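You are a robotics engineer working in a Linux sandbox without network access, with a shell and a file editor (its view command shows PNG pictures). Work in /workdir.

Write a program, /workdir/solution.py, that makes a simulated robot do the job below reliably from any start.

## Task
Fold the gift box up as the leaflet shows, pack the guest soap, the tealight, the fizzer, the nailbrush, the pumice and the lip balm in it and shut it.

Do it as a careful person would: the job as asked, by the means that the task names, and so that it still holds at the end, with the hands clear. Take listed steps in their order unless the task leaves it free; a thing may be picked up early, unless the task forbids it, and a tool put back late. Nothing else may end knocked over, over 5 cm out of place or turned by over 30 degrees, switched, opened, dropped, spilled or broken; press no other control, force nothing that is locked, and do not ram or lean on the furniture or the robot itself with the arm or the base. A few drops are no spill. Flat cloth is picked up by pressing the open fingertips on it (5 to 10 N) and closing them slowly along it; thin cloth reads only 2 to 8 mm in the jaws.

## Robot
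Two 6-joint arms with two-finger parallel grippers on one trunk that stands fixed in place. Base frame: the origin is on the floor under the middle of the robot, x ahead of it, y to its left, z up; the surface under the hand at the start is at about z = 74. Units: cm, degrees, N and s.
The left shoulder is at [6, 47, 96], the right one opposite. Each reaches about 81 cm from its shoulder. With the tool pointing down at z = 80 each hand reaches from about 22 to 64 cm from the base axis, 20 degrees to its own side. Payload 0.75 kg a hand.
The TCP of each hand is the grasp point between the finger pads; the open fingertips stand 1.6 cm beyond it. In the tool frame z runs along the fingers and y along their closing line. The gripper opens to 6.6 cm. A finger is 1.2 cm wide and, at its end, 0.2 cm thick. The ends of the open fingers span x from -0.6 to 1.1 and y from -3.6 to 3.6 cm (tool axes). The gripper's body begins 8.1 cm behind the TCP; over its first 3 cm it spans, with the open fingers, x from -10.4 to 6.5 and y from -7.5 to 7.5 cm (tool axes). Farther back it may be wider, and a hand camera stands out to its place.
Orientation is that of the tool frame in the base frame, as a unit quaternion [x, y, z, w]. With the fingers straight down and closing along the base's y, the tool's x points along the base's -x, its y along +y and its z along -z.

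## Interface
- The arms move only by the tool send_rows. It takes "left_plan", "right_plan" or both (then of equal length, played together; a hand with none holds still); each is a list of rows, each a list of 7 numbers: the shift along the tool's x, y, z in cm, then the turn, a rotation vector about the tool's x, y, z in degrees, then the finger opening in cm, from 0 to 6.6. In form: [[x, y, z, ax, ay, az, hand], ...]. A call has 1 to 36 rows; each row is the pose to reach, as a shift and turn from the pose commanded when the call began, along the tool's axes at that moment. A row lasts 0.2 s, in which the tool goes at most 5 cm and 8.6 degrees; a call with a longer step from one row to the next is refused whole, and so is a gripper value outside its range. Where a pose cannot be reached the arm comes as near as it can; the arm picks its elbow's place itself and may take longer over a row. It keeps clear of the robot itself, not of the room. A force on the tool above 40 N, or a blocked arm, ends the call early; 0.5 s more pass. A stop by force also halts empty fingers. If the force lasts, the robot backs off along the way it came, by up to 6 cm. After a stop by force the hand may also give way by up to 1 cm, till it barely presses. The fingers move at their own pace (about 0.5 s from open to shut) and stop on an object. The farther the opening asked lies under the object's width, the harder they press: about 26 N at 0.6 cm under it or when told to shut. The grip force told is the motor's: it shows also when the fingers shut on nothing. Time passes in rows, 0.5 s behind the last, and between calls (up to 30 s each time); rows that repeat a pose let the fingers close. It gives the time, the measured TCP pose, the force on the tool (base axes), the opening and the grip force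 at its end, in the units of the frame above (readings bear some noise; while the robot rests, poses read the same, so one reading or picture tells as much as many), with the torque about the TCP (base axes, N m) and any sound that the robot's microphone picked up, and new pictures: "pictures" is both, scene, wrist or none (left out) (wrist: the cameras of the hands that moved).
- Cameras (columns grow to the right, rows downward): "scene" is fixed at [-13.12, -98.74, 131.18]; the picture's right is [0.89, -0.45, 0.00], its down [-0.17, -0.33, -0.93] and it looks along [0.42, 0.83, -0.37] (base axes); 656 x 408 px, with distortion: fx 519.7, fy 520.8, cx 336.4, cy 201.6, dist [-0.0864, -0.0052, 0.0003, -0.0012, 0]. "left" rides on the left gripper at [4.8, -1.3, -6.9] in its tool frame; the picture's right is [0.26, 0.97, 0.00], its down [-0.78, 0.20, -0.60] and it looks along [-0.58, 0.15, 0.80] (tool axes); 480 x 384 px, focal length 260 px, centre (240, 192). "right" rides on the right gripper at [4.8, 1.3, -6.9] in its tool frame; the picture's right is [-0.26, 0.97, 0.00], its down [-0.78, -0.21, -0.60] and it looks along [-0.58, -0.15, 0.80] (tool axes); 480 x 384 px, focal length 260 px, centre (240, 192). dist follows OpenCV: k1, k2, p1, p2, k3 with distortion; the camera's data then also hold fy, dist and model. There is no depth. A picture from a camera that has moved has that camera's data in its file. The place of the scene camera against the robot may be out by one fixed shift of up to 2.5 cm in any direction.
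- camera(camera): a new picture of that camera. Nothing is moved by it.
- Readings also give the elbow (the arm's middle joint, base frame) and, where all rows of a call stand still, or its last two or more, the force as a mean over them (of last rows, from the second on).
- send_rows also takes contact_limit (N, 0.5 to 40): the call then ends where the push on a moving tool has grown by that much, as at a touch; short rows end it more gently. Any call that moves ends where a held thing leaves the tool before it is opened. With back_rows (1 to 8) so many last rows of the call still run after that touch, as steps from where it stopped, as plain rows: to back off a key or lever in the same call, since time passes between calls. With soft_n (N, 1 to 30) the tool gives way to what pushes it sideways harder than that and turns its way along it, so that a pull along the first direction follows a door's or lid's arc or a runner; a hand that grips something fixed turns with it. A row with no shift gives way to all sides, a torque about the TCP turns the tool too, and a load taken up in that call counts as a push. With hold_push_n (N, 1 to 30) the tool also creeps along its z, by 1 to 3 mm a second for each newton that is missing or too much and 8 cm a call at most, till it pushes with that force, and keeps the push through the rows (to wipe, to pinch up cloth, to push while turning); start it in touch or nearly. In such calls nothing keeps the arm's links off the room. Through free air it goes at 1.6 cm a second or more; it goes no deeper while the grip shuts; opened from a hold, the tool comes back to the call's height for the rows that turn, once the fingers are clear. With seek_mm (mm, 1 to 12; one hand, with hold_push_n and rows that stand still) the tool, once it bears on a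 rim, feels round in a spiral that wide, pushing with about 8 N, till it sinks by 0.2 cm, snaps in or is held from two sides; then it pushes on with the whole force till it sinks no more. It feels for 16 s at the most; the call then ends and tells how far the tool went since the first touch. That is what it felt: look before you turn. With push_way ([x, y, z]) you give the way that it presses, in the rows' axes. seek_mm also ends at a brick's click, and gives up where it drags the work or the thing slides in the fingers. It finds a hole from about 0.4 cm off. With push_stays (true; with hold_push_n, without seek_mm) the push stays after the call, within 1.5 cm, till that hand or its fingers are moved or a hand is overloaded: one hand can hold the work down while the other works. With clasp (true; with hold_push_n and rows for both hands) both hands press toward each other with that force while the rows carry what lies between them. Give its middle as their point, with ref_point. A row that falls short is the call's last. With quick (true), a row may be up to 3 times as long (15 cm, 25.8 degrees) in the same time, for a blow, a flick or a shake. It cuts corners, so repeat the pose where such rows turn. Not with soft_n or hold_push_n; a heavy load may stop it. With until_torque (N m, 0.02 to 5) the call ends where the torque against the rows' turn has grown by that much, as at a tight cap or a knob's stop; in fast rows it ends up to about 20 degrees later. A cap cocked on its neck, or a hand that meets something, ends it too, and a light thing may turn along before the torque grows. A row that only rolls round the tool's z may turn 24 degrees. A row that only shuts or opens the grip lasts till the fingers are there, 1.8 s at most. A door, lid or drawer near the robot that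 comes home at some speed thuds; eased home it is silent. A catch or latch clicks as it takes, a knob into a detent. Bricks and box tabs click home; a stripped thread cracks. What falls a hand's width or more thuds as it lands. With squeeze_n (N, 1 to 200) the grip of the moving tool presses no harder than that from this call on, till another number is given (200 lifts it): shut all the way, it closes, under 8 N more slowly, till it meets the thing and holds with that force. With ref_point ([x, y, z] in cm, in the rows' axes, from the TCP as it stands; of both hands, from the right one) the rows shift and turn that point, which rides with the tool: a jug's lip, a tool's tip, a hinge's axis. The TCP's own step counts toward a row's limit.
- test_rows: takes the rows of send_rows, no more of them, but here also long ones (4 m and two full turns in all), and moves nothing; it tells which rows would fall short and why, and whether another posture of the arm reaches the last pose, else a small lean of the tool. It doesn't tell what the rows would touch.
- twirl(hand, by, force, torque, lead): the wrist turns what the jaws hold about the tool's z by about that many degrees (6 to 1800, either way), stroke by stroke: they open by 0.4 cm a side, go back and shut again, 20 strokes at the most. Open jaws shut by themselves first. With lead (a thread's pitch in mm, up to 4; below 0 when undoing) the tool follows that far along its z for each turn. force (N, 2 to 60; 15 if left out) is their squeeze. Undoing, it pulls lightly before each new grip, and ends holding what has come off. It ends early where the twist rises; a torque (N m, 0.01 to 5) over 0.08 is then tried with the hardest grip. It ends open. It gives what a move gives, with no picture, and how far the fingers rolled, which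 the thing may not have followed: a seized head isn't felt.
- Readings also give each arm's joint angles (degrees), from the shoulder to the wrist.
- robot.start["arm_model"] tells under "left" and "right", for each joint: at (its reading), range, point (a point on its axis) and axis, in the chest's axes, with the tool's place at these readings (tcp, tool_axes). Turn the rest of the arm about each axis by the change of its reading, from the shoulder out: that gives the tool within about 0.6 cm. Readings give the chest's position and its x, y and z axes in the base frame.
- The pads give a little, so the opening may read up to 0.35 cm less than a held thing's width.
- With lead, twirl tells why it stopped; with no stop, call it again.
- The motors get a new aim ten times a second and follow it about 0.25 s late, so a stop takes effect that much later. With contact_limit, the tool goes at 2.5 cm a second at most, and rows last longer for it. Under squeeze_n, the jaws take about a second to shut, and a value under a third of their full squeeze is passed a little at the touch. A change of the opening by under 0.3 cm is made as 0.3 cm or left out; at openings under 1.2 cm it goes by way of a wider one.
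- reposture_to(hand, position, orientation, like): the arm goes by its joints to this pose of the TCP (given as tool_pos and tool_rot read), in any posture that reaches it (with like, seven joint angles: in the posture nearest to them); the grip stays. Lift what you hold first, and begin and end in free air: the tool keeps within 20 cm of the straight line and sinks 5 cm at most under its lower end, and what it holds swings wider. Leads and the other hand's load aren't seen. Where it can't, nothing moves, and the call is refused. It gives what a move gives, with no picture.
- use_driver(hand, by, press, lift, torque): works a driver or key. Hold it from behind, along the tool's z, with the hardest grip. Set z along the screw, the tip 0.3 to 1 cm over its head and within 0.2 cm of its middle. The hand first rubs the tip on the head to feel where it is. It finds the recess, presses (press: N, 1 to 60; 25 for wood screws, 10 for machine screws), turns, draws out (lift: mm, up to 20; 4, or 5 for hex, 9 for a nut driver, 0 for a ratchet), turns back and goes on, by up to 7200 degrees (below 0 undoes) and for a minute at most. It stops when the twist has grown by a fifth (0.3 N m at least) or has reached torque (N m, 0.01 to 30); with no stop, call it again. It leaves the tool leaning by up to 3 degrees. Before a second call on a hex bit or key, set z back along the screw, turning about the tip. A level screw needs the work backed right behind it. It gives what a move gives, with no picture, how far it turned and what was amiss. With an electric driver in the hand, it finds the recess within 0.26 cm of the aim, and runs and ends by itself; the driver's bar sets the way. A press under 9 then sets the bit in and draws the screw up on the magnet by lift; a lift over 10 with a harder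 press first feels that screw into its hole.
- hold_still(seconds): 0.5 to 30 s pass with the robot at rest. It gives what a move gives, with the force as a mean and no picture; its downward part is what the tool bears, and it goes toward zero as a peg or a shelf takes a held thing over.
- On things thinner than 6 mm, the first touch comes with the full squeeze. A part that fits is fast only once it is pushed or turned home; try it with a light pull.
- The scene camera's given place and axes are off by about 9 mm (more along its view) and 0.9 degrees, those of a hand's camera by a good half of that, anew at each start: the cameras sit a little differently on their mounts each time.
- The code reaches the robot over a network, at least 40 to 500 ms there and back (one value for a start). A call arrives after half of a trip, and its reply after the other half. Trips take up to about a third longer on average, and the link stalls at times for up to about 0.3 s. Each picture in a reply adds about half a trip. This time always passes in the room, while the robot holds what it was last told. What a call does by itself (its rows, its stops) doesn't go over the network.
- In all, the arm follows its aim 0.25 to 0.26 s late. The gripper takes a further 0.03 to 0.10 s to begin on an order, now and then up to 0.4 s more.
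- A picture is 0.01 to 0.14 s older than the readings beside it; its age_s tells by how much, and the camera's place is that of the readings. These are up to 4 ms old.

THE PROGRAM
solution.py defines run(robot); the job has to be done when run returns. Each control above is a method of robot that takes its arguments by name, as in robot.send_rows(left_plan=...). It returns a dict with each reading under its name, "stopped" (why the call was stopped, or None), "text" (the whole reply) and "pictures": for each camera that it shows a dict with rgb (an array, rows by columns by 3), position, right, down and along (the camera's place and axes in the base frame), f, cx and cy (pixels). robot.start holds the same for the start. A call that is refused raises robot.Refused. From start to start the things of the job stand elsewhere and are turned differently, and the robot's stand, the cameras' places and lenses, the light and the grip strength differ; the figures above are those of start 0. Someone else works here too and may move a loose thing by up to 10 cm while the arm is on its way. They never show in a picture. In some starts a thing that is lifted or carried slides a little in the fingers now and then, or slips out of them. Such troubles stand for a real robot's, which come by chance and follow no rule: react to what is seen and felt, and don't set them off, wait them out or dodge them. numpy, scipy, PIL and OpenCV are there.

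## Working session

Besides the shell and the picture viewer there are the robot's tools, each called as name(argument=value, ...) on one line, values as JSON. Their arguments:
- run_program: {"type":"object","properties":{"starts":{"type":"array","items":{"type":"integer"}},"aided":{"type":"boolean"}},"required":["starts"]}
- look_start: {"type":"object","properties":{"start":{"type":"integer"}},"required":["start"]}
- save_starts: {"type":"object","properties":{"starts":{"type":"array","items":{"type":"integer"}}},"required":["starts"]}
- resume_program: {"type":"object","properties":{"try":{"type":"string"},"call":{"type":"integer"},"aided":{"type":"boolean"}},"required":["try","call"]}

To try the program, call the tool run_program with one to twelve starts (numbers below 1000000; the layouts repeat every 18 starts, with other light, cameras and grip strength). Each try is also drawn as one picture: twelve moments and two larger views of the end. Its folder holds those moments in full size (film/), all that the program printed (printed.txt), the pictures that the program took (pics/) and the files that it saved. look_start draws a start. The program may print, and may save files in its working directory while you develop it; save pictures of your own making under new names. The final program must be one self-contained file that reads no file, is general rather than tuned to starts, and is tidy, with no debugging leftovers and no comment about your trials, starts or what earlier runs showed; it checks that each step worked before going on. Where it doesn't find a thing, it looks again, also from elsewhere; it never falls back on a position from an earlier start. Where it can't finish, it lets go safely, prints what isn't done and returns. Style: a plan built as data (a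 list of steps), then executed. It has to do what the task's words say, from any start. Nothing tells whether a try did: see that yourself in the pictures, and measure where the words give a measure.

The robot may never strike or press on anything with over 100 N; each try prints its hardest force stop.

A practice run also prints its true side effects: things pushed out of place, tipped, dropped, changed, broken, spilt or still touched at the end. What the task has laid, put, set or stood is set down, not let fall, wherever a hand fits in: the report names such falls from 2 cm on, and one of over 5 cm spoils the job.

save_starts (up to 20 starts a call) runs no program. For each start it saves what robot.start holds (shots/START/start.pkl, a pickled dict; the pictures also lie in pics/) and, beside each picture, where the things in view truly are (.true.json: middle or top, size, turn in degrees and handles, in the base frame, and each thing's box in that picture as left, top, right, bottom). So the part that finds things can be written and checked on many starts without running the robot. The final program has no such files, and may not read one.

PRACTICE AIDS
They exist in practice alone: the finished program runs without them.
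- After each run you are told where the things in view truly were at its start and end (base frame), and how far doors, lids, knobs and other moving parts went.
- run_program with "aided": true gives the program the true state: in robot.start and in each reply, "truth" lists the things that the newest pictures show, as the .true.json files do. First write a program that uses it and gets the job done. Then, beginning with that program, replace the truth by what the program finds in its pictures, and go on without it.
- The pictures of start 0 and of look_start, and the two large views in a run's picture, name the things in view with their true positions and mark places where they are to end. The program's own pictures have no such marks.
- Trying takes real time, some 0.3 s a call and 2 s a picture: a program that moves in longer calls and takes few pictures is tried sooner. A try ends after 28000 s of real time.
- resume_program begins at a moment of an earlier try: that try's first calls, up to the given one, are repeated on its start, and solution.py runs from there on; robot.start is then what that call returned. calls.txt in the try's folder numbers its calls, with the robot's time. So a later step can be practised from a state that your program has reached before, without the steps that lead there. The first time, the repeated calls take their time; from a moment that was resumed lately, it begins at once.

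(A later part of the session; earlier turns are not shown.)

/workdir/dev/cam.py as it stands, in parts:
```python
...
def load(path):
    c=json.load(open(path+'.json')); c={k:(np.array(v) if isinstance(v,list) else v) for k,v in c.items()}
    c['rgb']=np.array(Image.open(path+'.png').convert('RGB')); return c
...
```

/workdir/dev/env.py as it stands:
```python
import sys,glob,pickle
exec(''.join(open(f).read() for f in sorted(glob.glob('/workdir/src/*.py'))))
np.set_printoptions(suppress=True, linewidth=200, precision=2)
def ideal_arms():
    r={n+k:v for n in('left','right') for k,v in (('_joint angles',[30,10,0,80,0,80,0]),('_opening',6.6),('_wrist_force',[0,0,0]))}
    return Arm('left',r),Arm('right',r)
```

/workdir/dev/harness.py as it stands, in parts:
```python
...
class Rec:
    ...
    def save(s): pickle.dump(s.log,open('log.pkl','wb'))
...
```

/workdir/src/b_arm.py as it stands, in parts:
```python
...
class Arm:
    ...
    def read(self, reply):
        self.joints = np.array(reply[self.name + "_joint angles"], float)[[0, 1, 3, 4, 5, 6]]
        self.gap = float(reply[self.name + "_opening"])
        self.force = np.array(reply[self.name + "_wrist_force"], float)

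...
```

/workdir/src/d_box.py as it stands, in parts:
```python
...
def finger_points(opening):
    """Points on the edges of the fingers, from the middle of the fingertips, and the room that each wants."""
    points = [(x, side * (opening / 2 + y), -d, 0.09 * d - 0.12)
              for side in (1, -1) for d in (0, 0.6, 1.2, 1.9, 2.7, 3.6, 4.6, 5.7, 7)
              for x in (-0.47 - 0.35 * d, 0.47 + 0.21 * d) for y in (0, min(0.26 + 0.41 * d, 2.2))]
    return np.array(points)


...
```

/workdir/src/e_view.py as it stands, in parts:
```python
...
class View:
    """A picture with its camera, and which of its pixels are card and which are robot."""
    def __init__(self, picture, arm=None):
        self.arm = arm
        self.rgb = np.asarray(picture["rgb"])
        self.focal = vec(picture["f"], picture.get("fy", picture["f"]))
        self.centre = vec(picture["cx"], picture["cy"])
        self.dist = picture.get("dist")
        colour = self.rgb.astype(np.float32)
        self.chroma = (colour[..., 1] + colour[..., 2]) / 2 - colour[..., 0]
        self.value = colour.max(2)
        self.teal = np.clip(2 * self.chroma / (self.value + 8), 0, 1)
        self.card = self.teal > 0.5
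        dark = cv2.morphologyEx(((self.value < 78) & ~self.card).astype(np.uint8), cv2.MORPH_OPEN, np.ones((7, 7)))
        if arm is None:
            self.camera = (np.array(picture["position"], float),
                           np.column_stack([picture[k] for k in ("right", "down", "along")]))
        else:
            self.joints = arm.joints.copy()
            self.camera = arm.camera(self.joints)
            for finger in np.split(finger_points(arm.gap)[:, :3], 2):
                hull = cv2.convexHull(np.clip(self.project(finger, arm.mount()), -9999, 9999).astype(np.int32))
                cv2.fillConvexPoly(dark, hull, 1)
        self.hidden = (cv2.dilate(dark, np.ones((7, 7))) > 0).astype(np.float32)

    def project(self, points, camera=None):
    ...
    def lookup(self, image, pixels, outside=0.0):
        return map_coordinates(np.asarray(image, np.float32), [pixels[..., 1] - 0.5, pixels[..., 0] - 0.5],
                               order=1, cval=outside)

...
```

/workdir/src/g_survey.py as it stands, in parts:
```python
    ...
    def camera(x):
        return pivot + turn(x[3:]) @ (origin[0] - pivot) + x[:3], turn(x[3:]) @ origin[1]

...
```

run_program(starts=[4,10,13,1], aided=true)

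```text
start 4: the program ran to its end; ended at 57 s after 25 calls; force stops 0; side effects: none; picture: runs/054_start4/film.png
truly, at the start (base frame, cm): gift box middle [48.7, -5.1, 74.1], turned -174.0 degrees; guest soap middle [62.9, 22.5, 74.9], turned 46.0 degrees; gift box inside top [48.7, -5.2, 74.3], turned -174.0 degrees; tealight middle [66.6, 14.6, 74.8], turned -96.0 degrees; fizzer middle [43.8, 25.6, 74.9], turned 82.0 degrees; nailbrush middle [58.7, -47.1, 74.9], turned 85.0 degrees; pumice middle [43.1, -41.0, 74.9], turned 12.0 degrees; lip balm middle [49.7, -43.4, 74.9], turned -87.0 degrees; gift box right lid wing middle [40.2, -25.3, 74.1], turned to 0.0 degrees (shut 90.0, open 0.0); gift box right back ear middle [38.2, -15.9, 74.1], turned to 0.0 degrees (shut 90.0, open 0.0); gift box right front ear middle [36.3, 3.8, 74.1], turned to -0.0 degrees (shut 90.0, open 0.0); gift box lid middle [50.6, -24.0, 74.1], turned to 0.0 degrees (shut 90.0, open 0.0); gift box back wall middle [49.7, -14.8, 74.1], turned to -0.0 degrees (shut 90.0, open 0.0); gift box right side middle [37.2, -6.2, 74.1], turned to 0.0 degrees (shut 90.0, open 0.0); gift box front wall middle [47.7, 4.7, 74.1], turned to -0.0 degrees (shut 90.0, open 0.0); gift box wall top middle [47.5, 7.3, 74.1], turned to -0.0 degrees (shut 90.0, open 0.0)
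truly, at the end (base frame, cm): gift box middle [48.7, -5.1, 74.1], turned -174.0 degrees; guest soap middle [62.9, 22.5, 74.9], turned 46.0 degrees; gift box inside top [48.7, -5.2, 74.3], turned -174.0 degrees; tealight middle [66.6, 14.6, 74.8], turned -96.0 degrees; fizzer middle [43.8, 25.6, 74.9], turned 82.0 degrees; nailbrush middle [58.7, -47.1, 74.9], turned 85.0 degrees; pumice middle [43.1, -41.0, 74.9], turned 12.0 degrees; lip balm middle [49.7, -43.4, 74.9], turned -87.0 degrees; gift box right lid wing middle [40.2, -25.3, 74.1], turned to 0.0 degrees (shut 90.0, open 0.0); gift box lid flap middle [51.4, -32.7, 74.1], turned to 0.0 degrees (shut 90.0, open 0.0); gift box lid middle [50.6, -24.0, 74.1], turned to 0.0 degrees (shut 90.0, open 0.0); gift box right back ear middle [38.2, -15.9, 74.1], turned to 0.0 degrees (shut 90.0, open 0.0); gift box back wall middle [49.7, -14.8, 74.1], turned to -0.0 degrees (shut 90.0, open 0.0); gift box inner wall middle [47.2, 10.0, 74.1], turned to 0.0 degrees (shut 90.0, open 0.0); gift box left lid wing middle [61.0, -23.3, 74.1], turned to 0.0 degrees (shut 90.0, open 0.0); gift box wall top middle [47.5, 7.3, 74.1], turned to -0.0 degrees (shut 90.0, open 0.0)
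truly, parts that move: gift box right lid wing turns from 90 (shut) to 0 (open) degrees: 0 at the start, 0 to 0 on the way, 0 at the end; gift box right back ear turns from 90 (shut) to 0 (open) degrees: 0 at the start, 0 to 0 on the way, 0 at the end; gift box right front ear turns from 90 (shut) to 0 (open) degrees: -0 at the start, -0 to -0 on the way, -0 at the end; gift box lid turns from 90 (shut) to 0 (open) degrees: 0 at the start, 0 to 0 on the way, 0 at the end; gift box back wall turns from 90 (shut) to 0 (open) degrees: -0 at the start, -0 to -0 on the way, -0 at the end; gift box right side turns from 90 (shut) to 0 (open) degrees: 0 at the start, 0 to 0 on the way, 0 at the end; gift box front wall turns from 90 (shut) to 0 (open) degrees: -0 at the start, -0 to -0 on the way, -0 at the end; gift box wall top turns from 90 (shut) to 0 (open) degrees: -0 at the start, -0 to -0 on the way, -0 at the end
survey [  49.44   -5.04 -174.36] [np.float64(5.3), np.float64(13.1)] 14 miss 0.51 0.75 [True, True]
truth off [ 0.74  0.06 -0.36]
left 1034 unseen 0.00
right 1040 unseen 0.00
real 131
checkpoint mapped call 25 t 56.5

start 10: the program ran to its end; ended at 54 s after 25 calls; force stops 0; side effects: none; picture: runs/054_start10/film.png
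truly, at the start (base frame, cm): gift box middle [33.7, -1.3, 74.1], turned -160.0 degrees; guest soap middle [29.0, 24.0, 74.9], turned 144.0 degrees; gift box inside top [33.7, -1.5, 74.3], turned -160.0 degrees; tealight middle [40.0, 23.4, 74.8], turned 177.0 degrees; fizzer middle [46.4, 22.3, 74.9], turned -62.0 degrees; nailbrush middle [34.4, -38.4, 74.9], turned -28.0 degrees; pumice middle [53.3, -33.5, 74.9], turned -71.0 degrees; lip balm middle [44.8, -44.4, 74.9], turned -175.0 degrees; gift box front wall middle [30.4, 7.9, 74.1], turned to -0.0 degrees (shut 90.0, open 0.0); gift box wall top middle [29.5, 10.4, 74.1], turned to -0.0 degrees (shut 90.0, open 0.0); gift box left front ear middle [41.1, 11.9, 74.1], turned to -0.0 degrees (shut 90.0, open 0.0); gift box inner wall middle [28.6, 12.9, 74.1], turned to 0.0 degrees (shut 90.0, open 0.0); gift box left side middle [44.5, 2.5, 74.1], turned to 0.0 degrees (shut 90.0, open 0.0); gift box right side middle [22.8, -5.2, 74.1], turned to 0.0 degrees (shut 90.0, open 0.0); gift box back wall middle [37.0, -10.5, 74.1], turned to -0.0 degrees (shut 90.0, open 0.0); gift box left back ear middle [47.8, -6.6, 74.1], turned to 0.0 degrees (shut 90.0, open 0.0)
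truly, at the end (base frame, cm): gift box middle [33.7, -1.3, 74.1], turned -160.0 degrees; guest soap middle [29.0, 24.0, 74.9], turned 144.0 degrees; gift box inside top [33.7, -1.5, 74.3], turned -160.0 degrees; tealight middle [40.0, 23.4, 74.8], turned 177.0 degrees; fizzer middle [46.4, 22.3, 74.9], turned -62.0 degrees; nailbrush middle [34.4, -38.4, 74.9], turned -28.0 degrees; pumice middle [53.3, -33.5, 74.9], turned -71.0 degrees; lip balm middle [44.8, -44.4, 74.9], turned -175.0 degrees; gift box lid flap middle [43.1, -27.5, 74.1], turned to 0.0 degrees (shut 90.0, open 0.0); gift box lid middle [40.1, -19.3, 74.1], turned to 0.0 degrees (shut 90.0, open 0.0); gift box right lid wing middle [30.3, -23.1, 74.1], turned to 0.0 degrees (shut 90.0, open 0.0); gift box left lid wing middle [50.1, -16.0, 74.1], turned to 0.0 degrees (shut 90.0, open 0.0); gift box left front ear middle [41.1, 11.9, 74.1], turned to -0.0 degrees (shut 90.0, open 0.0); gift box back wall middle [37.0, -10.5, 74.1], turned to -0.0 degrees (shut 90.0, open 0.0); gift box right back ear middle [26.1, -14.4, 74.1], turned to 0.0 degrees (shut 90.0, open 0.0); gift box inner wall middle [28.6, 12.9, 74.1], turned to 0.0 degrees (shut 90.0, open 0.0)
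truly, parts that move: gift box front wall turns from 90 (shut) to 0 (open) degrees: -0 at the start, -0 to -0 on the way, -0 at the end; gift box wall top turns from 90 (shut) to 0 (open) degrees: -0 at the start, -0 to -0 on the way, -0 at the end; gift box left front ear turns from 90 (shut) to 0 (open) degrees: -0 at the start, -0 to -0 on the way, -0 at the end; gift box inner wall turns from 90 (shut) to 0 (open) degrees: 0 at the start, 0 to 0 on the way, 0 at the end; gift box left side turns from 90 (shut) to 0 (open) degrees: 0 at the start, 0 to 0 on the way, 0 at the end; gift box right side turns from 90 (shut) to 0 (open) degrees: 0 at the start, 0 to 0 on the way, 0 at the end; gift box back wall turns from 90 (shut) to 0 (open) degrees: -0 at the start, -0 to -0 on the way, -0 at the end; gift box left back ear turns from 90 (shut) to 0 (open) degrees: 0 at the start, 0 to 0 on the way, 0 at the end
survey [  33.46   -1.05 -160.21] [np.float64(4.7), np.float64(11.8)] 12 miss 0.50 1.03 [True, True]
truth off [-0.24  0.25 -0.21]
left 1060 unseen 0.00
right 1092 unseen 0.00
real 125
checkpoint mapped call 25 t 53.7

start 13: the program ran to its end; ended at 58 s after 25 calls; force stops 0; side effects: none; picture: runs/054_start13/film.png
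truly, at the start (base frame, cm): gift box middle [47.9, 3.4, 74.1], turned 160.0 degrees; guest soap middle [40.4, 25.6, 74.9], turned -45.0 degrees; gift box inside top [47.8, 3.2, 74.3], turned 160.0 degrees; tealight middle [42.7, 32.4, 74.8], turned 81.0 degrees; fizzer middle [59.2, 23.1, 74.9], turned 1.0 degrees; nailbrush middle [66.3, -44.6, 74.9], turned 17.0 degrees; pumice middle [68.4, -20.2, 74.9], turned 47.0 degrees; lip balm middle [66.2, -36.1, 74.9], turned 142.0 degrees; gift box right side middle [37.1, 7.3, 74.1], turned to 0.0 degrees (shut 90.0, open 0.0); gift box right front ear middle [40.5, 16.7, 74.1], turned to -0.0 degrees (shut 90.0, open 0.0); gift box right back ear middle [33.7, -1.8, 74.1], turned to 0.0 degrees (shut 90.0, open 0.0); gift box front wall middle [51.2, 12.6, 74.1], turned to -0.0 degrees (shut 90.0, open 0.0); gift box wall top middle [52.1, 15.1, 74.1], turned to -0.0 degrees (shut 90.0, open 0.0); gift box inner wall middle [53.0, 17.6, 74.1], turned to 0.0 degrees (shut 90.0, open 0.0); gift box back wall middle [44.5, -5.8, 74.1], turned to -0.0 degrees (shut 90.0, open 0.0); gift box right lid wing middle [31.4, -11.2, 74.1], turned to 0.0 degrees (shut 90.0, open 0.0)
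truly, at the end (base frame, cm): gift box middle [47.9, 3.4, 74.1], turned 160.0 degrees; guest soap middle [40.4, 25.6, 74.9], turned -45.0 degrees; gift box inside top [47.8, 3.2, 74.3], turned 160.0 degrees; tealight middle [42.7, 32.4, 74.8], turned 81.0 degrees; fizzer middle [59.2, 23.1, 74.9], turned 1.0 degrees; nailbrush middle [66.3, -44.6, 74.9], turned 17.0 degrees; pumice middle [68.4, -20.2, 74.9], turned 47.0 degrees; lip balm middle [66.2, -36.1, 74.9], turned 142.0 degrees; gift box lid flap middle [38.3, -22.8, 74.1], turned to 0.0 degrees (shut 90.0, open 0.0); gift box right front ear middle [40.5, 16.7, 74.1], turned to -0.0 degrees (shut 90.0, open 0.0); gift box left lid wing middle [51.1, -18.4, 74.1], turned to 0.0 degrees (shut 90.0, open 0.0); gift box lid middle [41.4, -14.5, 74.1], turned to -0.0 degrees (shut 90.0, open 0.0); gift box inner wall middle [53.0, 17.6, 74.1], turned to 0.0 degrees (shut 90.0, open 0.0); gift box wall top middle [52.1, 15.1, 74.1], turned to -0.0 degrees (shut 90.0, open 0.0); gift box front wall middle [51.2, 12.6, 74.1], turned to -0.0 degrees (shut 90.0, open 0.0); gift box right lid wing middle [31.4, -11.2, 74.1], turned to 0.0 degrees (shut 90.0, open 0.0)
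truly, parts that move: gift box right side turns from 90 (shut) to 0 (open) degrees: 0 at the start, 0 to 0 on the way, 0 at the end; gift box right front ear turns from 90 (shut) to 0 (open) degrees: -0 at the start, -0 to -0 on the way, -0 at the end; gift box right back ear turns from 90 (shut) to 0 (open) degrees: 0 at the start, 0 to 0 on the way, 0 at the end; gift box front wall turns from 90 (shut) to 0 (open) degrees: -0 at the start, -0 to -0 on the way, -0 at the end; gift box wall top turns from 90 (shut) to 0 (open) degrees: -0 at the start, -0 to -0 on the way, -0 at the end; gift box inner wall turns from 90 (shut) to 0 (open) degrees: 0 at the start, 0 to 0 on the way, 0 at the end; gift box back wall turns from 90 (shut) to 0 (open) degrees: -0 at the start, -0 to -0 on the way, -0 at the end; gift box right lid wing turns from 90 (shut) to 0 (open) degrees: 0 at the start, 0 to 0 on the way, 0 at the end
survey [ 48.     3.16 159.66] [np.float64(5.1), np.float64(13.1)] 14 miss 0.46 0.59 [True, True]
truth off [ 0.1  -0.24 -0.34]
left 1023 unseen 0.00
right 1045 unseen 0.00
real 135
checkpoint mapped call 25 t 57.7

start 1: the program ran to its end; ended at 51 s after 25 calls; force stops 0; side effects: none; picture: runs/054_start1/film.png
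truly, at the start (base frame, cm): gift box middle [49.9, -15.3, 74.1], turned 14.0 degrees; guest soap middle [50.5, 25.0, 74.9], turned -20.0 degrees; gift box inside top [49.9, -15.2, 74.3], turned 14.0 degrees; tealight middle [46.1, 35.4, 74.8], turned 77.0 degrees; fizzer middle [36.5, 26.5, 74.9], turned -120.0 degrees; nailbrush middle [55.9, -49.7, 74.9], turned -102.0 degrees; pumice middle [34.2, -39.6, 74.9], turned -78.0 degrees; lip balm middle [56.6, -39.7, 74.9], turned 109.0 degrees; gift box left front ear middle [41.2, -27.8, 74.1], turned to -0.0 degrees (shut 90.0, open 0.0); gift box left side middle [38.8, -18.2, 74.1], turned to 0.0 degrees (shut 90.0, open 0.0); gift box left lid wing middle [35.0, 0.8, 74.1], turned to 0.0 degrees (shut 90.0, open 0.0); gift box lid flap middle [43.1, 11.6, 74.1], turned to 0.0 degrees (shut 90.0, open 0.0); gift box front wall middle [52.3, -24.8, 74.1], turned to -0.0 degrees (shut 90.0, open 0.0); gift box wall top middle [53.0, -27.4, 74.1], turned to -0.0 degrees (shut 90.0, open 0.0); gift box lid middle [45.3, 3.1, 74.1], turned to 0.0 degrees (shut 90.0, open 0.0); gift box inner wall middle [53.6, -30.0, 74.1], turned to 0.0 degrees (shut 90.0, open 0.0)
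truly, at the end (base frame, cm): gift box middle [49.9, -15.3, 74.1], turned 14.0 degrees; guest soap middle [50.5, 25.0, 74.9], turned -20.0 degrees; gift box inside top [49.9, -15.2, 74.3], turned 14.0 degrees; tealight middle [46.1, 35.4, 74.8], turned 77.0 degrees; fizzer middle [36.5, 26.5, 74.9], turned -120.0 degrees; nailbrush middle [55.9, -49.7, 74.9], turned -102.0 degrees; pumice middle [34.2, -39.6, 74.9], turned -78.0 degrees; lip balm middle [56.6, -39.7, 74.9], turned 109.0 degrees; gift box left front ear middle [41.2, -27.8, 74.1], turned to -0.0 degrees (shut 90.0, open 0.0); gift box wall top middle [53.0, -27.4, 74.1], turned to -0.0 degrees (shut 90.0, open 0.0); gift box left side middle [38.8, -18.2, 74.1], turned to 0.0 degrees (shut 90.0, open 0.0); gift box inner wall middle [53.6, -30.0, 74.1], turned to 0.0 degrees (shut 90.0, open 0.0); gift box front wall middle [52.3, -24.8, 74.1], turned to -0.0 degrees (shut 90.0, open 0.0); gift box lid flap middle [43.1, 11.6, 74.1], turned to 0.0 degrees (shut 90.0, open 0.0); gift box left back ear middle [36.4, -8.7, 74.1], turned to 0.0 degrees (shut 90.0, open 0.0); gift box right front ear middle [63.5, -22.2, 74.1], turned to -0.0 degrees (shut 90.0, open 0.0)
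truly, parts that move: gift box left front ear turns from 90 (shut) to 0 (open) degrees: -0 at the start, -0 to -0 on the way, -0 at the end; gift box left side turns from 90 (shut) to 0 (open) degrees: 0 at the start, 0 to 0 on the way, 0 at the end; gift box left lid wing turns from 90 (shut) to 0 (open) degrees: 0 at the start, 0 to 0 on the way, 0 at the end; gift box lid flap turns from 90 (shut) to 0 (open) degrees: 0 at the start, 0 to 0 on the way, 0 at the end; gift box front wall turns from 90 (shut) to 0 (open) degrees: -0 at the start, -0 to -0 on the way, -0 at the end; gift box wall top turns from 90 (shut) to 0 (open) degrees: -0 at the start, -0 to -0 on the way, -0 at the end; gift box lid turns from 90 (shut) to 0 (open) degrees: 0 at the start, 0 to 0 on the way, 0 at the end; gift box inner wall turns from 90 (shut) to 0 (open) degrees: 0 at the start, 0 to 0 on the way, 0 at the end
survey [ 49.91 -14.99  14.33] [np.float64(13.3), np.float64(5.6)] 14 miss 0.50 0.77 [True, True]
truth off [0.01 0.31 0.33]
left 1016 unseen 0.00
right 1012 unseen 0.00
real 110
checkpoint mapped call 25 t 51.0
```

```bash
ls /workdir/runs | tail -4
```

```text
054_start1
054_start10
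054_start13
054_start4
```

```bash
cd /workdir; cat >> dev/env.py <<'E'
def load_views(run):
    D=pickle.load(open(f'/workdir/runs/{run}/views.pkl','rb')); out=[]
    for d in D['views']:
        a={x.name:x for x in ideal_arms()}[d['arm']]; a.joints=d['joints']; a.gap=d['gap']; a.calibration=d['cal'] if np.any(d['cal']) else D['cal'][d['arm']]
        v=View(dict(rgb=cv2.imdecode(np.frombuffer(d['png'],np.uint8),1),f=d['f'][0],fy=d['f'][1],cx=d['c'][0],cy=d['c'][1]),a); v.d=d; out.append(v)
    return out
def grid_png(ims,cols,path='/workdir/v/a.png',scale=1):
    from PIL import Image
    ims=list(ims)+[0*ims[0]]*(-len(ims)%cols)
    im=Image.fromarray(np.vstack([np.hstack(ims[r:r+cols]) for r in range(0,len(ims),cols)]).astype(np.uint8))
    im.resize((int(im.width*scale),int(im.height*scale)),Image.LANCZOS).save(path)
E
cat > /tmp/q.py <<'E'
exec(open('/workdir/dev/env.py').read())
ims=[]
for r in ('054_start4','054_start13'):
    for v in load_views(r)[14:]:
        im=v.rgb.copy(); e=cv2.Canny((v.hidden*255).astype(np.uint8),50,100)>0; im[e]=(255,0,255); ims.append(im)
grid_png(ims,3,scale=0.9)
E
python /tmp/q.py && echo ok
```

```text
ok
```

View /workdir/v/a.png

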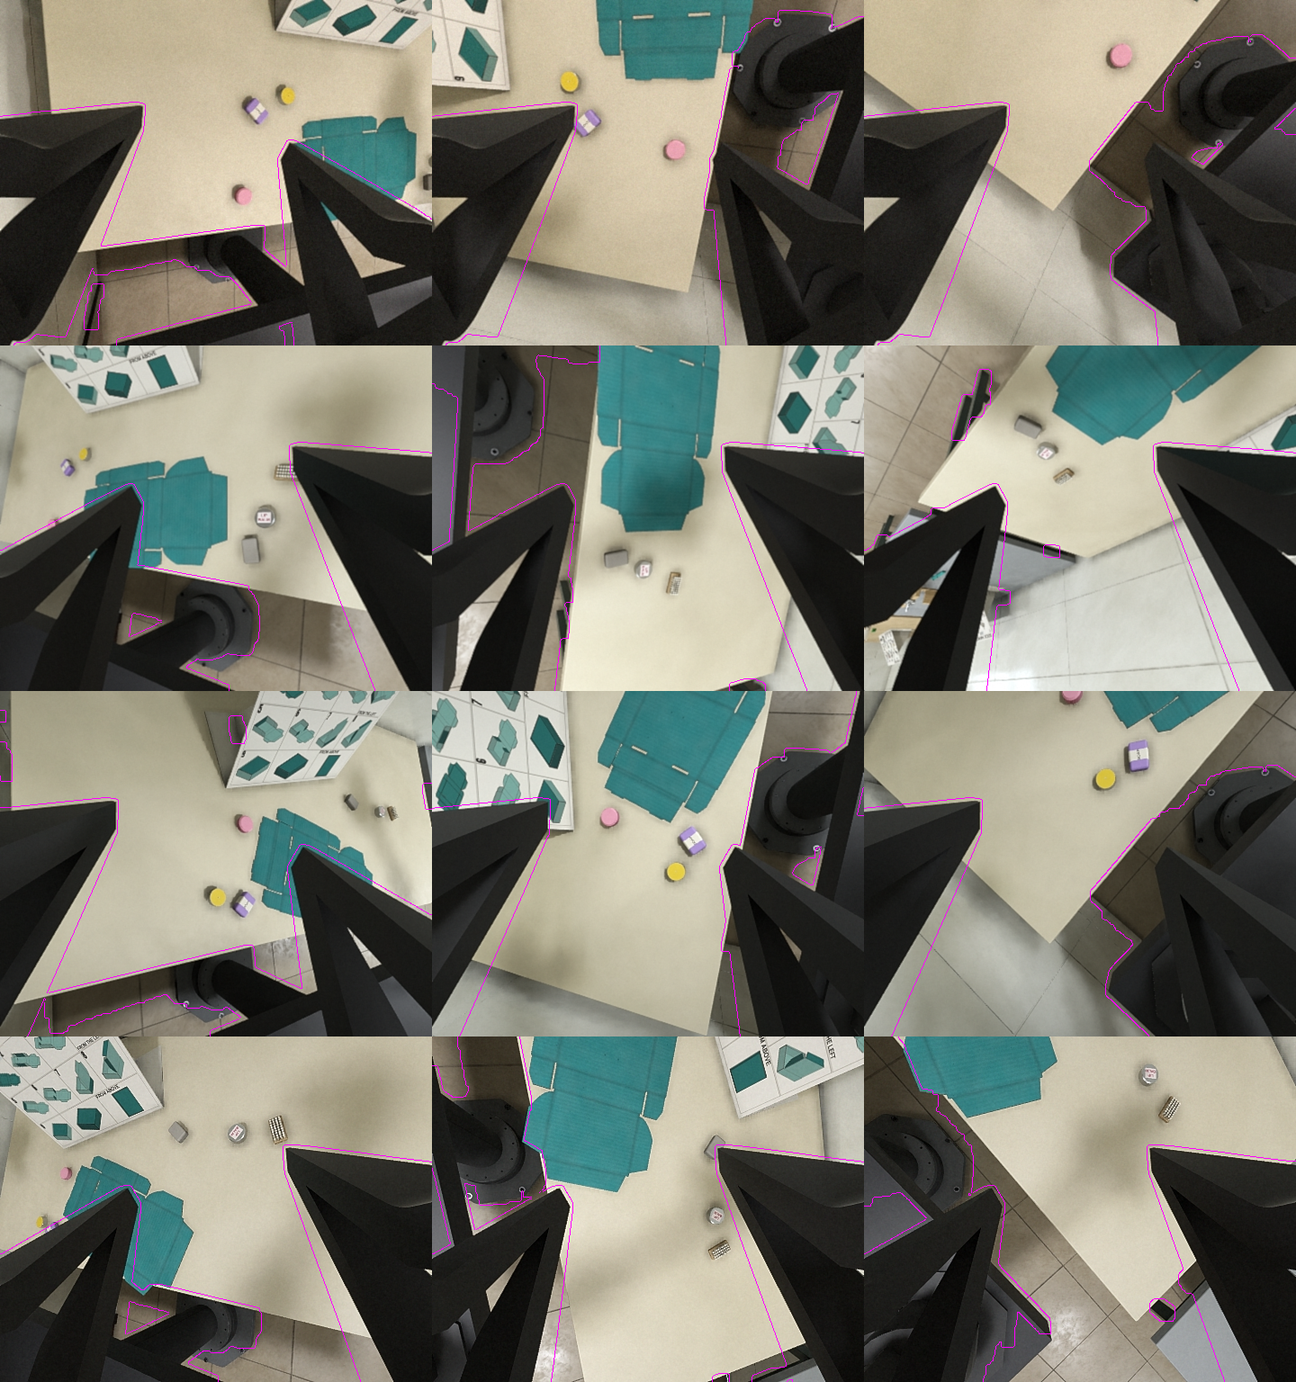

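```bash
cd /workdir; python - <<'E'
s=open('/workdir/src/e_view.py').read()
s=s.replace('''            for finger in np.split(finger_points(arm.gap)[:, :3], 2):
''','''            for side, finger in zip((1, -1), np.split(finger_points(arm.gap)[:, :3], 2)):
                finger[:, 1] -= 0.11 * side * finger[:, 2]
''')
open('/workdir/src/e_view.py','w').write(s)
E
cat > /tmp/q.py <<'E'
exec(open('/workdir/dev/env.py').read())
ims=[]
X,Y=np.meshgrid(np.arange(15,90,0.25),np.arange(-62,62,0.25),indexing='ij')
for r in ('054_start4','054_start13','054_start10','054_start1'):
    S=np.zeros(X.shape+(5,)); W=np.zeros(X.shape)
    for v in load_views(r):
        P=np.dstack([X,Y,0*X+74.6]); px=v.project(P)
        lg=np.log(cv2.GaussianBlur(v.rgb.astype(np.float32),(0,0),1.0)+6)
        f=np.dstack([v.lookup(lg[...,0]-lg[...,1],px),v.lookup(lg[...,2]-lg[...,1],px),v.lookup(lg[...,1],px)])
        dark=v.lookup(v.hidden,px,1.0)>0.1
        d=np.linalg.norm(P-v.camera[0],axis=-1); steep=(v.camera[0][2]-74)/d
        ok=~dark&(steep>0.55)
        ref=ok&(v.lookup(v.card,px)<0.1)&(X>38)&(X<62)&(np.abs(Y)<50)
        if ref.sum()<800: continue
        f-=np.median(f[ref],0)
        F=np.clip(np.maximum(np.maximum(f[...,1]/0.12,-f[...,1]/0.5),np.maximum(np.abs(f[...,0])/0.12,-f[...,2]/1.2))-0.4,0,0.6)/0.6
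        w=ok*steep**3
        S+=np.dstack([f,F,F])*w[...,None]; W+=w
    M=S/np.maximum(W,1e-6)[...,None]
    a=np.clip(128+np.dstack([M[...,0]*300,M[...,2]*100,M[...,1]*300]),0,255)*(W>0)[...,None]
    b=np.dstack([M[...,3]*255]*2+[np.where(W>0,M[...,3]*255,200)])
    ims+=[a[::-1,::-1],b[::-1,::-1]]
grid_png(ims,2,scale=1.1)
E
python /tmp/q.py && echo ok
```

```text
ok
```

View /workdir/v/a.png

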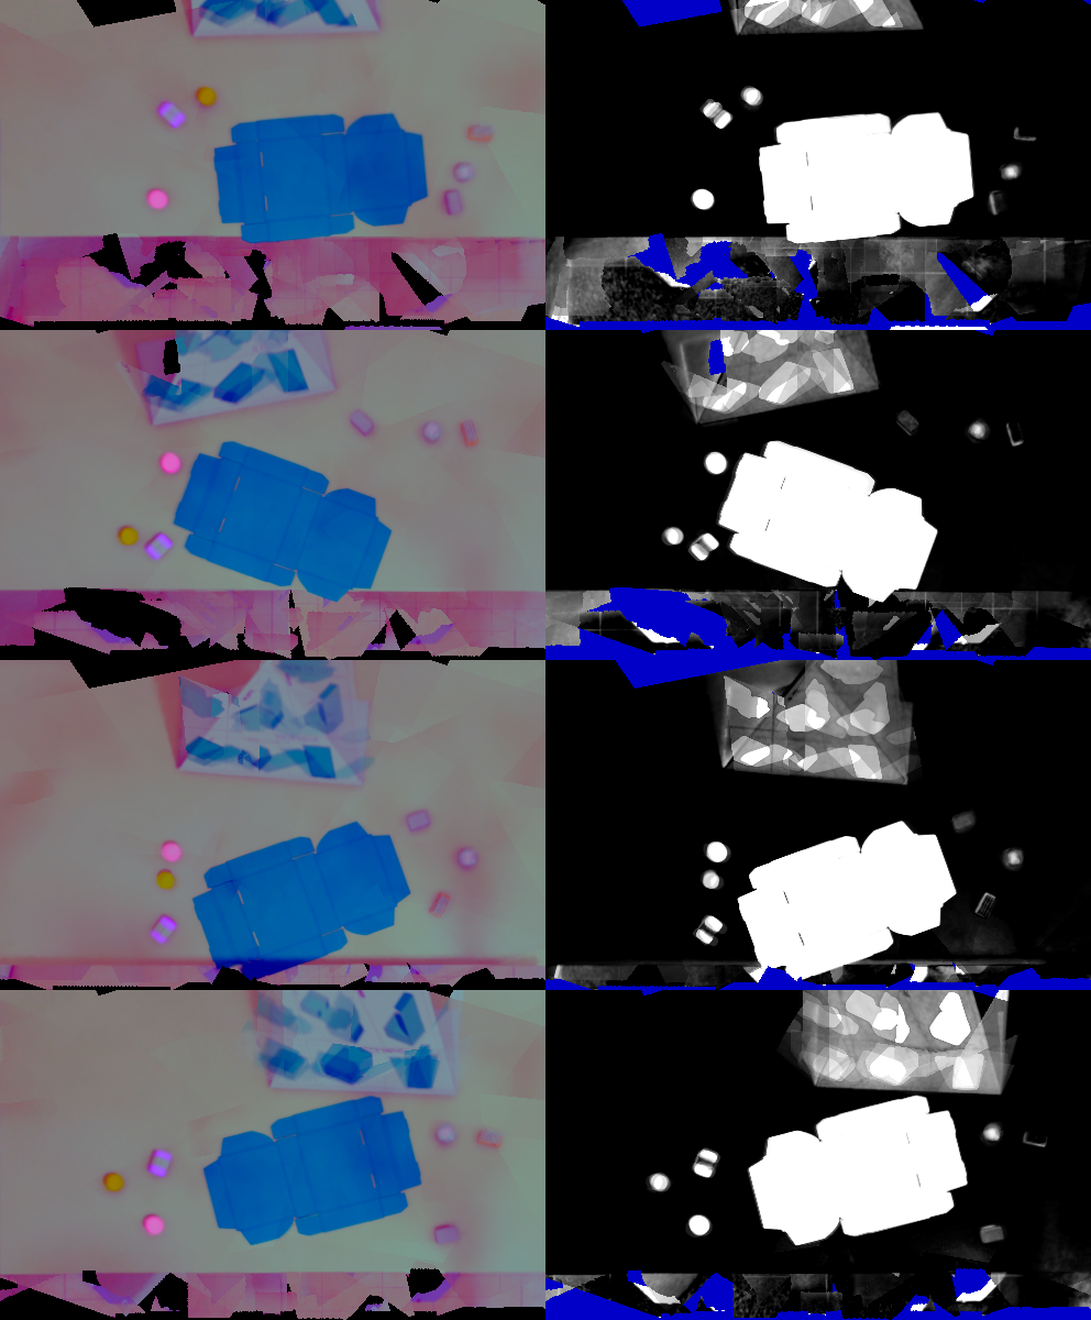

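```bash
cd /workdir; ls; wc -l src/*.py dev/*.py exp/lib.py; cat src/a_geom.py src/b_arm.py
```

```text
dev
exp
pics
runs
shots
solution.py
src
src_old
start0
v
    96 src/a_geom.py
   131 src/b_arm.py
   122 src/c_hands.py
   159 src/d_box.py
   133 src/e_view.py
   134 src/f_track.py
   157 src/g_survey.py
    99 src/h_stroke.py
   193 src/i_folds.py
   149 src/j_work.py
    40 dev/bot1.py
     9 dev/build.py
    19 dev/cam.py
     9 dev/crop.py
    40 dev/dry.py
    17 dev/env.py
    82 dev/flatfit.py
    78 dev/harness.py
    34 dev/kin.py
    27 dev/layouts.py
     9 dev/lg.py
    27 dev/lib0.py
    12 dev/mont.py
    17 dev/rect.py
    22 dev/t1.py
    31 dev/t10.py
    16 dev/t11.py
    17 dev/t12.py
    12 dev/t13.py
    13 dev/t14.py
    13 dev/t2.py
    18 dev/t20.py
    40 dev/t21.py
     8 dev/t22.py
    19 dev/t3.py
    37 dev/t4.py
    17 dev/t5.py
    28 dev/t6.py
    12 dev/t7.py
    59 dev/t8.py
    10 dev/t9.py
    84 exp/lib.py
  2249 total
from itertools import product, zip_longest
from typing import NamedTuple

import numpy as np
import cv2
from scipy.ndimage import map_coordinates
from scipy.spatial.distance import cdist
from scipy.spatial.transform import Rotation

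TABLE = 74.0
UP = np.array([0.0, 0.0, 1.0])


class Failed(Exception):
    """A step could not be done."""


# ---------------------------------------------------------------- geometry

def vec(*parts):
    return np.array(parts, float)


def unit(v):
    v = np.asarray(v, float)
    return v / np.linalg.norm(v)


def cos(angle):
    return np.cos(np.radians(angle))


def sin(angle):
    return np.sin(np.radians(angle))


def heading(v):
    return float(np.degrees(np.arctan2(v[1], v[0])))


def wrap(angle):
    return (angle + 180.0) % 360.0 - 180.0


def rot_x(a):
    c, s = cos(a), sin(a)
    return np.array([[1, 0, 0], [0, c, -s], [0, s, c]])


def rot_y(a):
    c, s = cos(a), sin(a)
    return np.array([[c, 0, s], [0, 1, 0], [-s, 0, c]])


def rot_z(a):
    c, s = cos(a), sin(a)
    return np.array([[c, -s, 0], [s, c, 0], [0, 0, 1]])


def turn(v):
    """The matrix of a rotation vector in degrees."""
    x, y, z = v
    angle = (x * x + y * y + z * z) ** 0.5
    if angle < 1e-9:
        return np.eye(3)
    k = np.array([[0, -z, y], [z, 0, -x], [-y, x, 0]]) / angle
    return np.eye(3) + sin(angle) * k + (1 - cos(angle)) * (k @ k)


def turn_vector(rot):
    return Rotation.from_matrix(rot).as_rotvec(degrees=True)


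def tool_axes(along, back):
    """The tool's axes from the way its fingers point and the side that its camera is on."""
    z = unit(along)
    x = unit(back - z * (back @ z))
    return np.column_stack([x, np.cross(z, x), z])


def leaning(azimuth, lean, roll):
    """Fingers that point down but for a lean toward an azimuth; at no roll the camera is under them."""
    return rot_z(azimuth) @ rot_y(180 - lean) @ rot_z(roll)


def solve(residuals, guess, mean, spread, noise, reach, rounds=3):
    """Gauss-Newton with a prior, in which residuals beyond reach count less. Gives values and covariance."""
    x = np.array(guess, float)
    for _ in range(rounds):
        r = residuals(x)
        jac = np.column_stack([(residuals(x + step) - r) / 1e-3 for step in np.diag(spread * 1e-3)])
        weight = 1 / (1 + (r / reach) ** 2) / noise ** 2
        normal = jac.T @ (jac * weight[:, None]) + np.eye(len(x))
        x = x - spread * np.linalg.solve(normal, jac.T @ (weight * r) + (x - mean) / spread)
    return x, np.linalg.inv(normal) * np.outer(spread, spread)


# ---------------------------------------------------------------- the arms

UPPER_ARM = vec(6, 0, 30)
FOREARM = 30.0
WRIST_TO_TCP = 20.0
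TIP = vec(0.4, 0, 1.6)
WIDE_OPEN = 6.6
JOINT_RANGE = np.array([[-170, 170], [-100, 66], [19, 172], [-168, 168], [10, 120], [-168, 168]])
JOINT_FRICTION = vec(0.27, 0.74, 0.48, 0.25, 0.13, 0.35)
JOINT_SAG = vec(0, 1.6, 0.53, 0.48, 0.3, 0)
JOINT_GIVE = vec(0.85, 0.25, 0.15, 0.5, 0.25, 1.0)
# Joint offsets, shift and tilt of the shoulder, shift and turn of the camera on its mount.
CALIBRATION_SPREAD = vec(1.5, 1.5, 1.5, 4, 3, 4, 0.8, 0.8, 0.8, 0.5, 0.5, 0.5, 0.5, 0.6, 0.4, 0.4, 0.4)


class Arm:
    """An arm's kinematics, its calibration and what it was last told. Poses are those of the fingertips."""

    def __init__(self, name, reply):
        self.name = name
        self.sign = 1 if name == "right" else -1
        self.shoulder = vec(6, -47 * self.sign, 96)
        self.calibration = np.zeros(len(CALIBRATION_SPREAD))
        self.opening = WIDE_OPEN
        self.steady = False
        self.read(reply)
        self.take_up()

    def read(self, reply):
        self.joints = np.array(reply[self.name + "_joint angles"], float)[[0, 1, 3, 4, 5, 6]]
        self.gap = float(reply[self.name + "_opening"])
        self.force = np.array(reply[self.name + "_wrist_force"], float)

    def take_up(self):
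        """Go on from the readings, where the command is not known."""
        self.aim = self.joints.copy()
        self.drag = np.zeros(6)
        self.command = self.nominal(self.joints - self.sag(self.joints))[:2]
        self.known = False

    def nominal(self, q):
        """TCP, tool axes, elbow and wrist of the ideal arm."""
        upper = rot_z(self.sign * q[0]) @ rot_y(q[1])
        elbow = self.shoulder + upper @ UPPER_ARM
        fore = upper @ rot_y(q[2])
        wrist = elbow + FOREARM * fore[:, 2]
        rot = fore @ rot_z(self.sign * q[3]) @ rot_y(q[4]) @ rot_z(self.sign * q[5])
        return wrist + WRIST_TO_TCP * rot[:, 2], rot, elbow, wrist

    def pose(self, q=None, calibration=None):
        """Where the fingertips truly are at these readings."""
        c = self.calibration if calibration is None else calibration
        tcp, rot, _, _ = self.nominal((self.joints if q is None else q) + c[:6])
        tilt = turn((c[9], c[10], 0))
        return self.shoulder + c[6:9] + tilt @ (tcp + rot @ TIP - self.shoulder), tilt @ rot

    @property
    def goal(self):
        return self.pose(self.aim)

    def mount(self, calibration=None):
        """The camera's place and axes, from the fingertips."""
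        c = self.calibration if calibration is None else calibration
        s = self.sign
        axes = np.array([[-0.2565 * s, -0.775, -0.5775], [0.9665, -0.2058 * s, -0.1531 * s], [0, -0.5975, 0.8019]])
        return vec(4.8, 1.3 * s, -6.9) - TIP + c[11:14], turn(c[14:17]) @ axes

    def camera(self, q, calibration=None):
        tip, rot = self.pose(q, calibration)
        place, axes = self.mount(calibration)
        return tip + rot @ place, rot @ axes

    def reach(self, tips, rots):
        """The readings at which the fingertips have these poses, and how far inside its range each lies."""
        c = self.calibration
        tilt = turn((c[9], c[10], 0))
        rots = tilt.T @ np.asarray(rots)
        wrist = (np.asarray(tips) - self.shoulder - c[6:9]) @ tilt - rots @ (TIP + WRIST_TO_TCP * UP)
        upper = np.linalg.norm(UPPER_ARM)
        crank = np.arctan2(UPPER_ARM[0], UPPER_ARM[2])
        stretch = (np.sum(wrist ** 2, -1) - upper ** 2 - FOREARM ** 2) / (2 * upper * FOREARM)
        bend = np.arccos(np.clip(stretch, -1, 1))
        azimuth = np.arctan2(wrist[..., 1], wrist[..., 0])
        rise = (np.arctan2(np.hypot(wrist[..., 0], wrist[..., 1]), wrist[..., 2])
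                - np.arctan2(FOREARM * np.sin(bend), upper + FOREARM * np.cos(bend)))
        ca, sa, cp, sp = np.cos(azimuth), np.sin(azimuth), np.cos(rise + bend), np.sin(rise + bend)
        fore = np.stack([np.stack([ca * cp, sa * cp, -sp], -1), np.stack([-sa, ca, 0 * ca], -1),
                         np.stack([ca * sp, sa * sp, cp], -1)], -2)
        m = fore @ rots
        q = np.degrees(np.stack([self.sign * azimuth, rise - crank, bend + crank,
                                 self.sign * np.arctan2(m[..., 1, 2], m[..., 0, 2]),
                                 np.arccos(np.clip(m[..., 2, 2], -1, 1)),
                                 self.sign * np.arctan2(m[..., 2, 1], -m[..., 2, 0])], -1)) - c[:6]
        margin = np.minimum(q - JOINT_RANGE[:, 0], JOINT_RANGE[:, 1] - q).min(-1)
        return q, margin - 100 * np.maximum(stretch - 1, 0)

    def sag(self, q):
        """How far the weight of the arm turns each joint past its command."""
        _, rot, elbow, wrist = self.nominal(q)
        base = rot_z(self.sign * q[0])
        fore = base @ rot_y(q[1] + q[2])
        hand = 9 * rot[:, 2]

        def moment(axis, lever):
            return lever[0] * axis[1] - lever[1] * axis[0]

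        beyond_elbow = 1.3 * (wrist - elbow) + 0.9 * hand
        return JOINT_SAG * vec(0, moment(base[:, 1], 2.1 * (elbow - self.shoulder) + beyond_elbow) / 100,
                               moment(base[:, 1], beyond_elbow) / 50,
                               self.sign * moment(fore[:, 2], hand) / 9,
                               moment((fore @ rot_z(self.sign * q[3]))[:, 1], hand) / 9, 0)

    def pressing(self, tip, rot, force):
        """The pose to aim at so that the soft arm bears on what it touches here with this force."""
        q = self.reach(tip, rot)[0]
        return self.pose(q + self.give(q) @ force)

    def give(self, q):
        """How far each joint yields to a newton along each axis at the fingertips."""
        levers = np.array([self.pose(q + step)[0] for step in 0.01 * np.eye(6)]) - self.pose(q)[0]
        return JOINT_GIVE[:, None] * levers / np.radians(0.01) / 100

    def order(self, q):
        """Aim at these readings: the command makes up for sag and for friction the way each joint turns."""
        if not self.steady:
            self.drag = np.clip(self.drag + (q - self.aim) / (0.3 * JOINT_FRICTION), -1, 1)
        self.aim = q
        self.command = self.nominal(q - self.sag(q) + JOINT_FRICTION * self.drag)[:2]
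        return self.command
```

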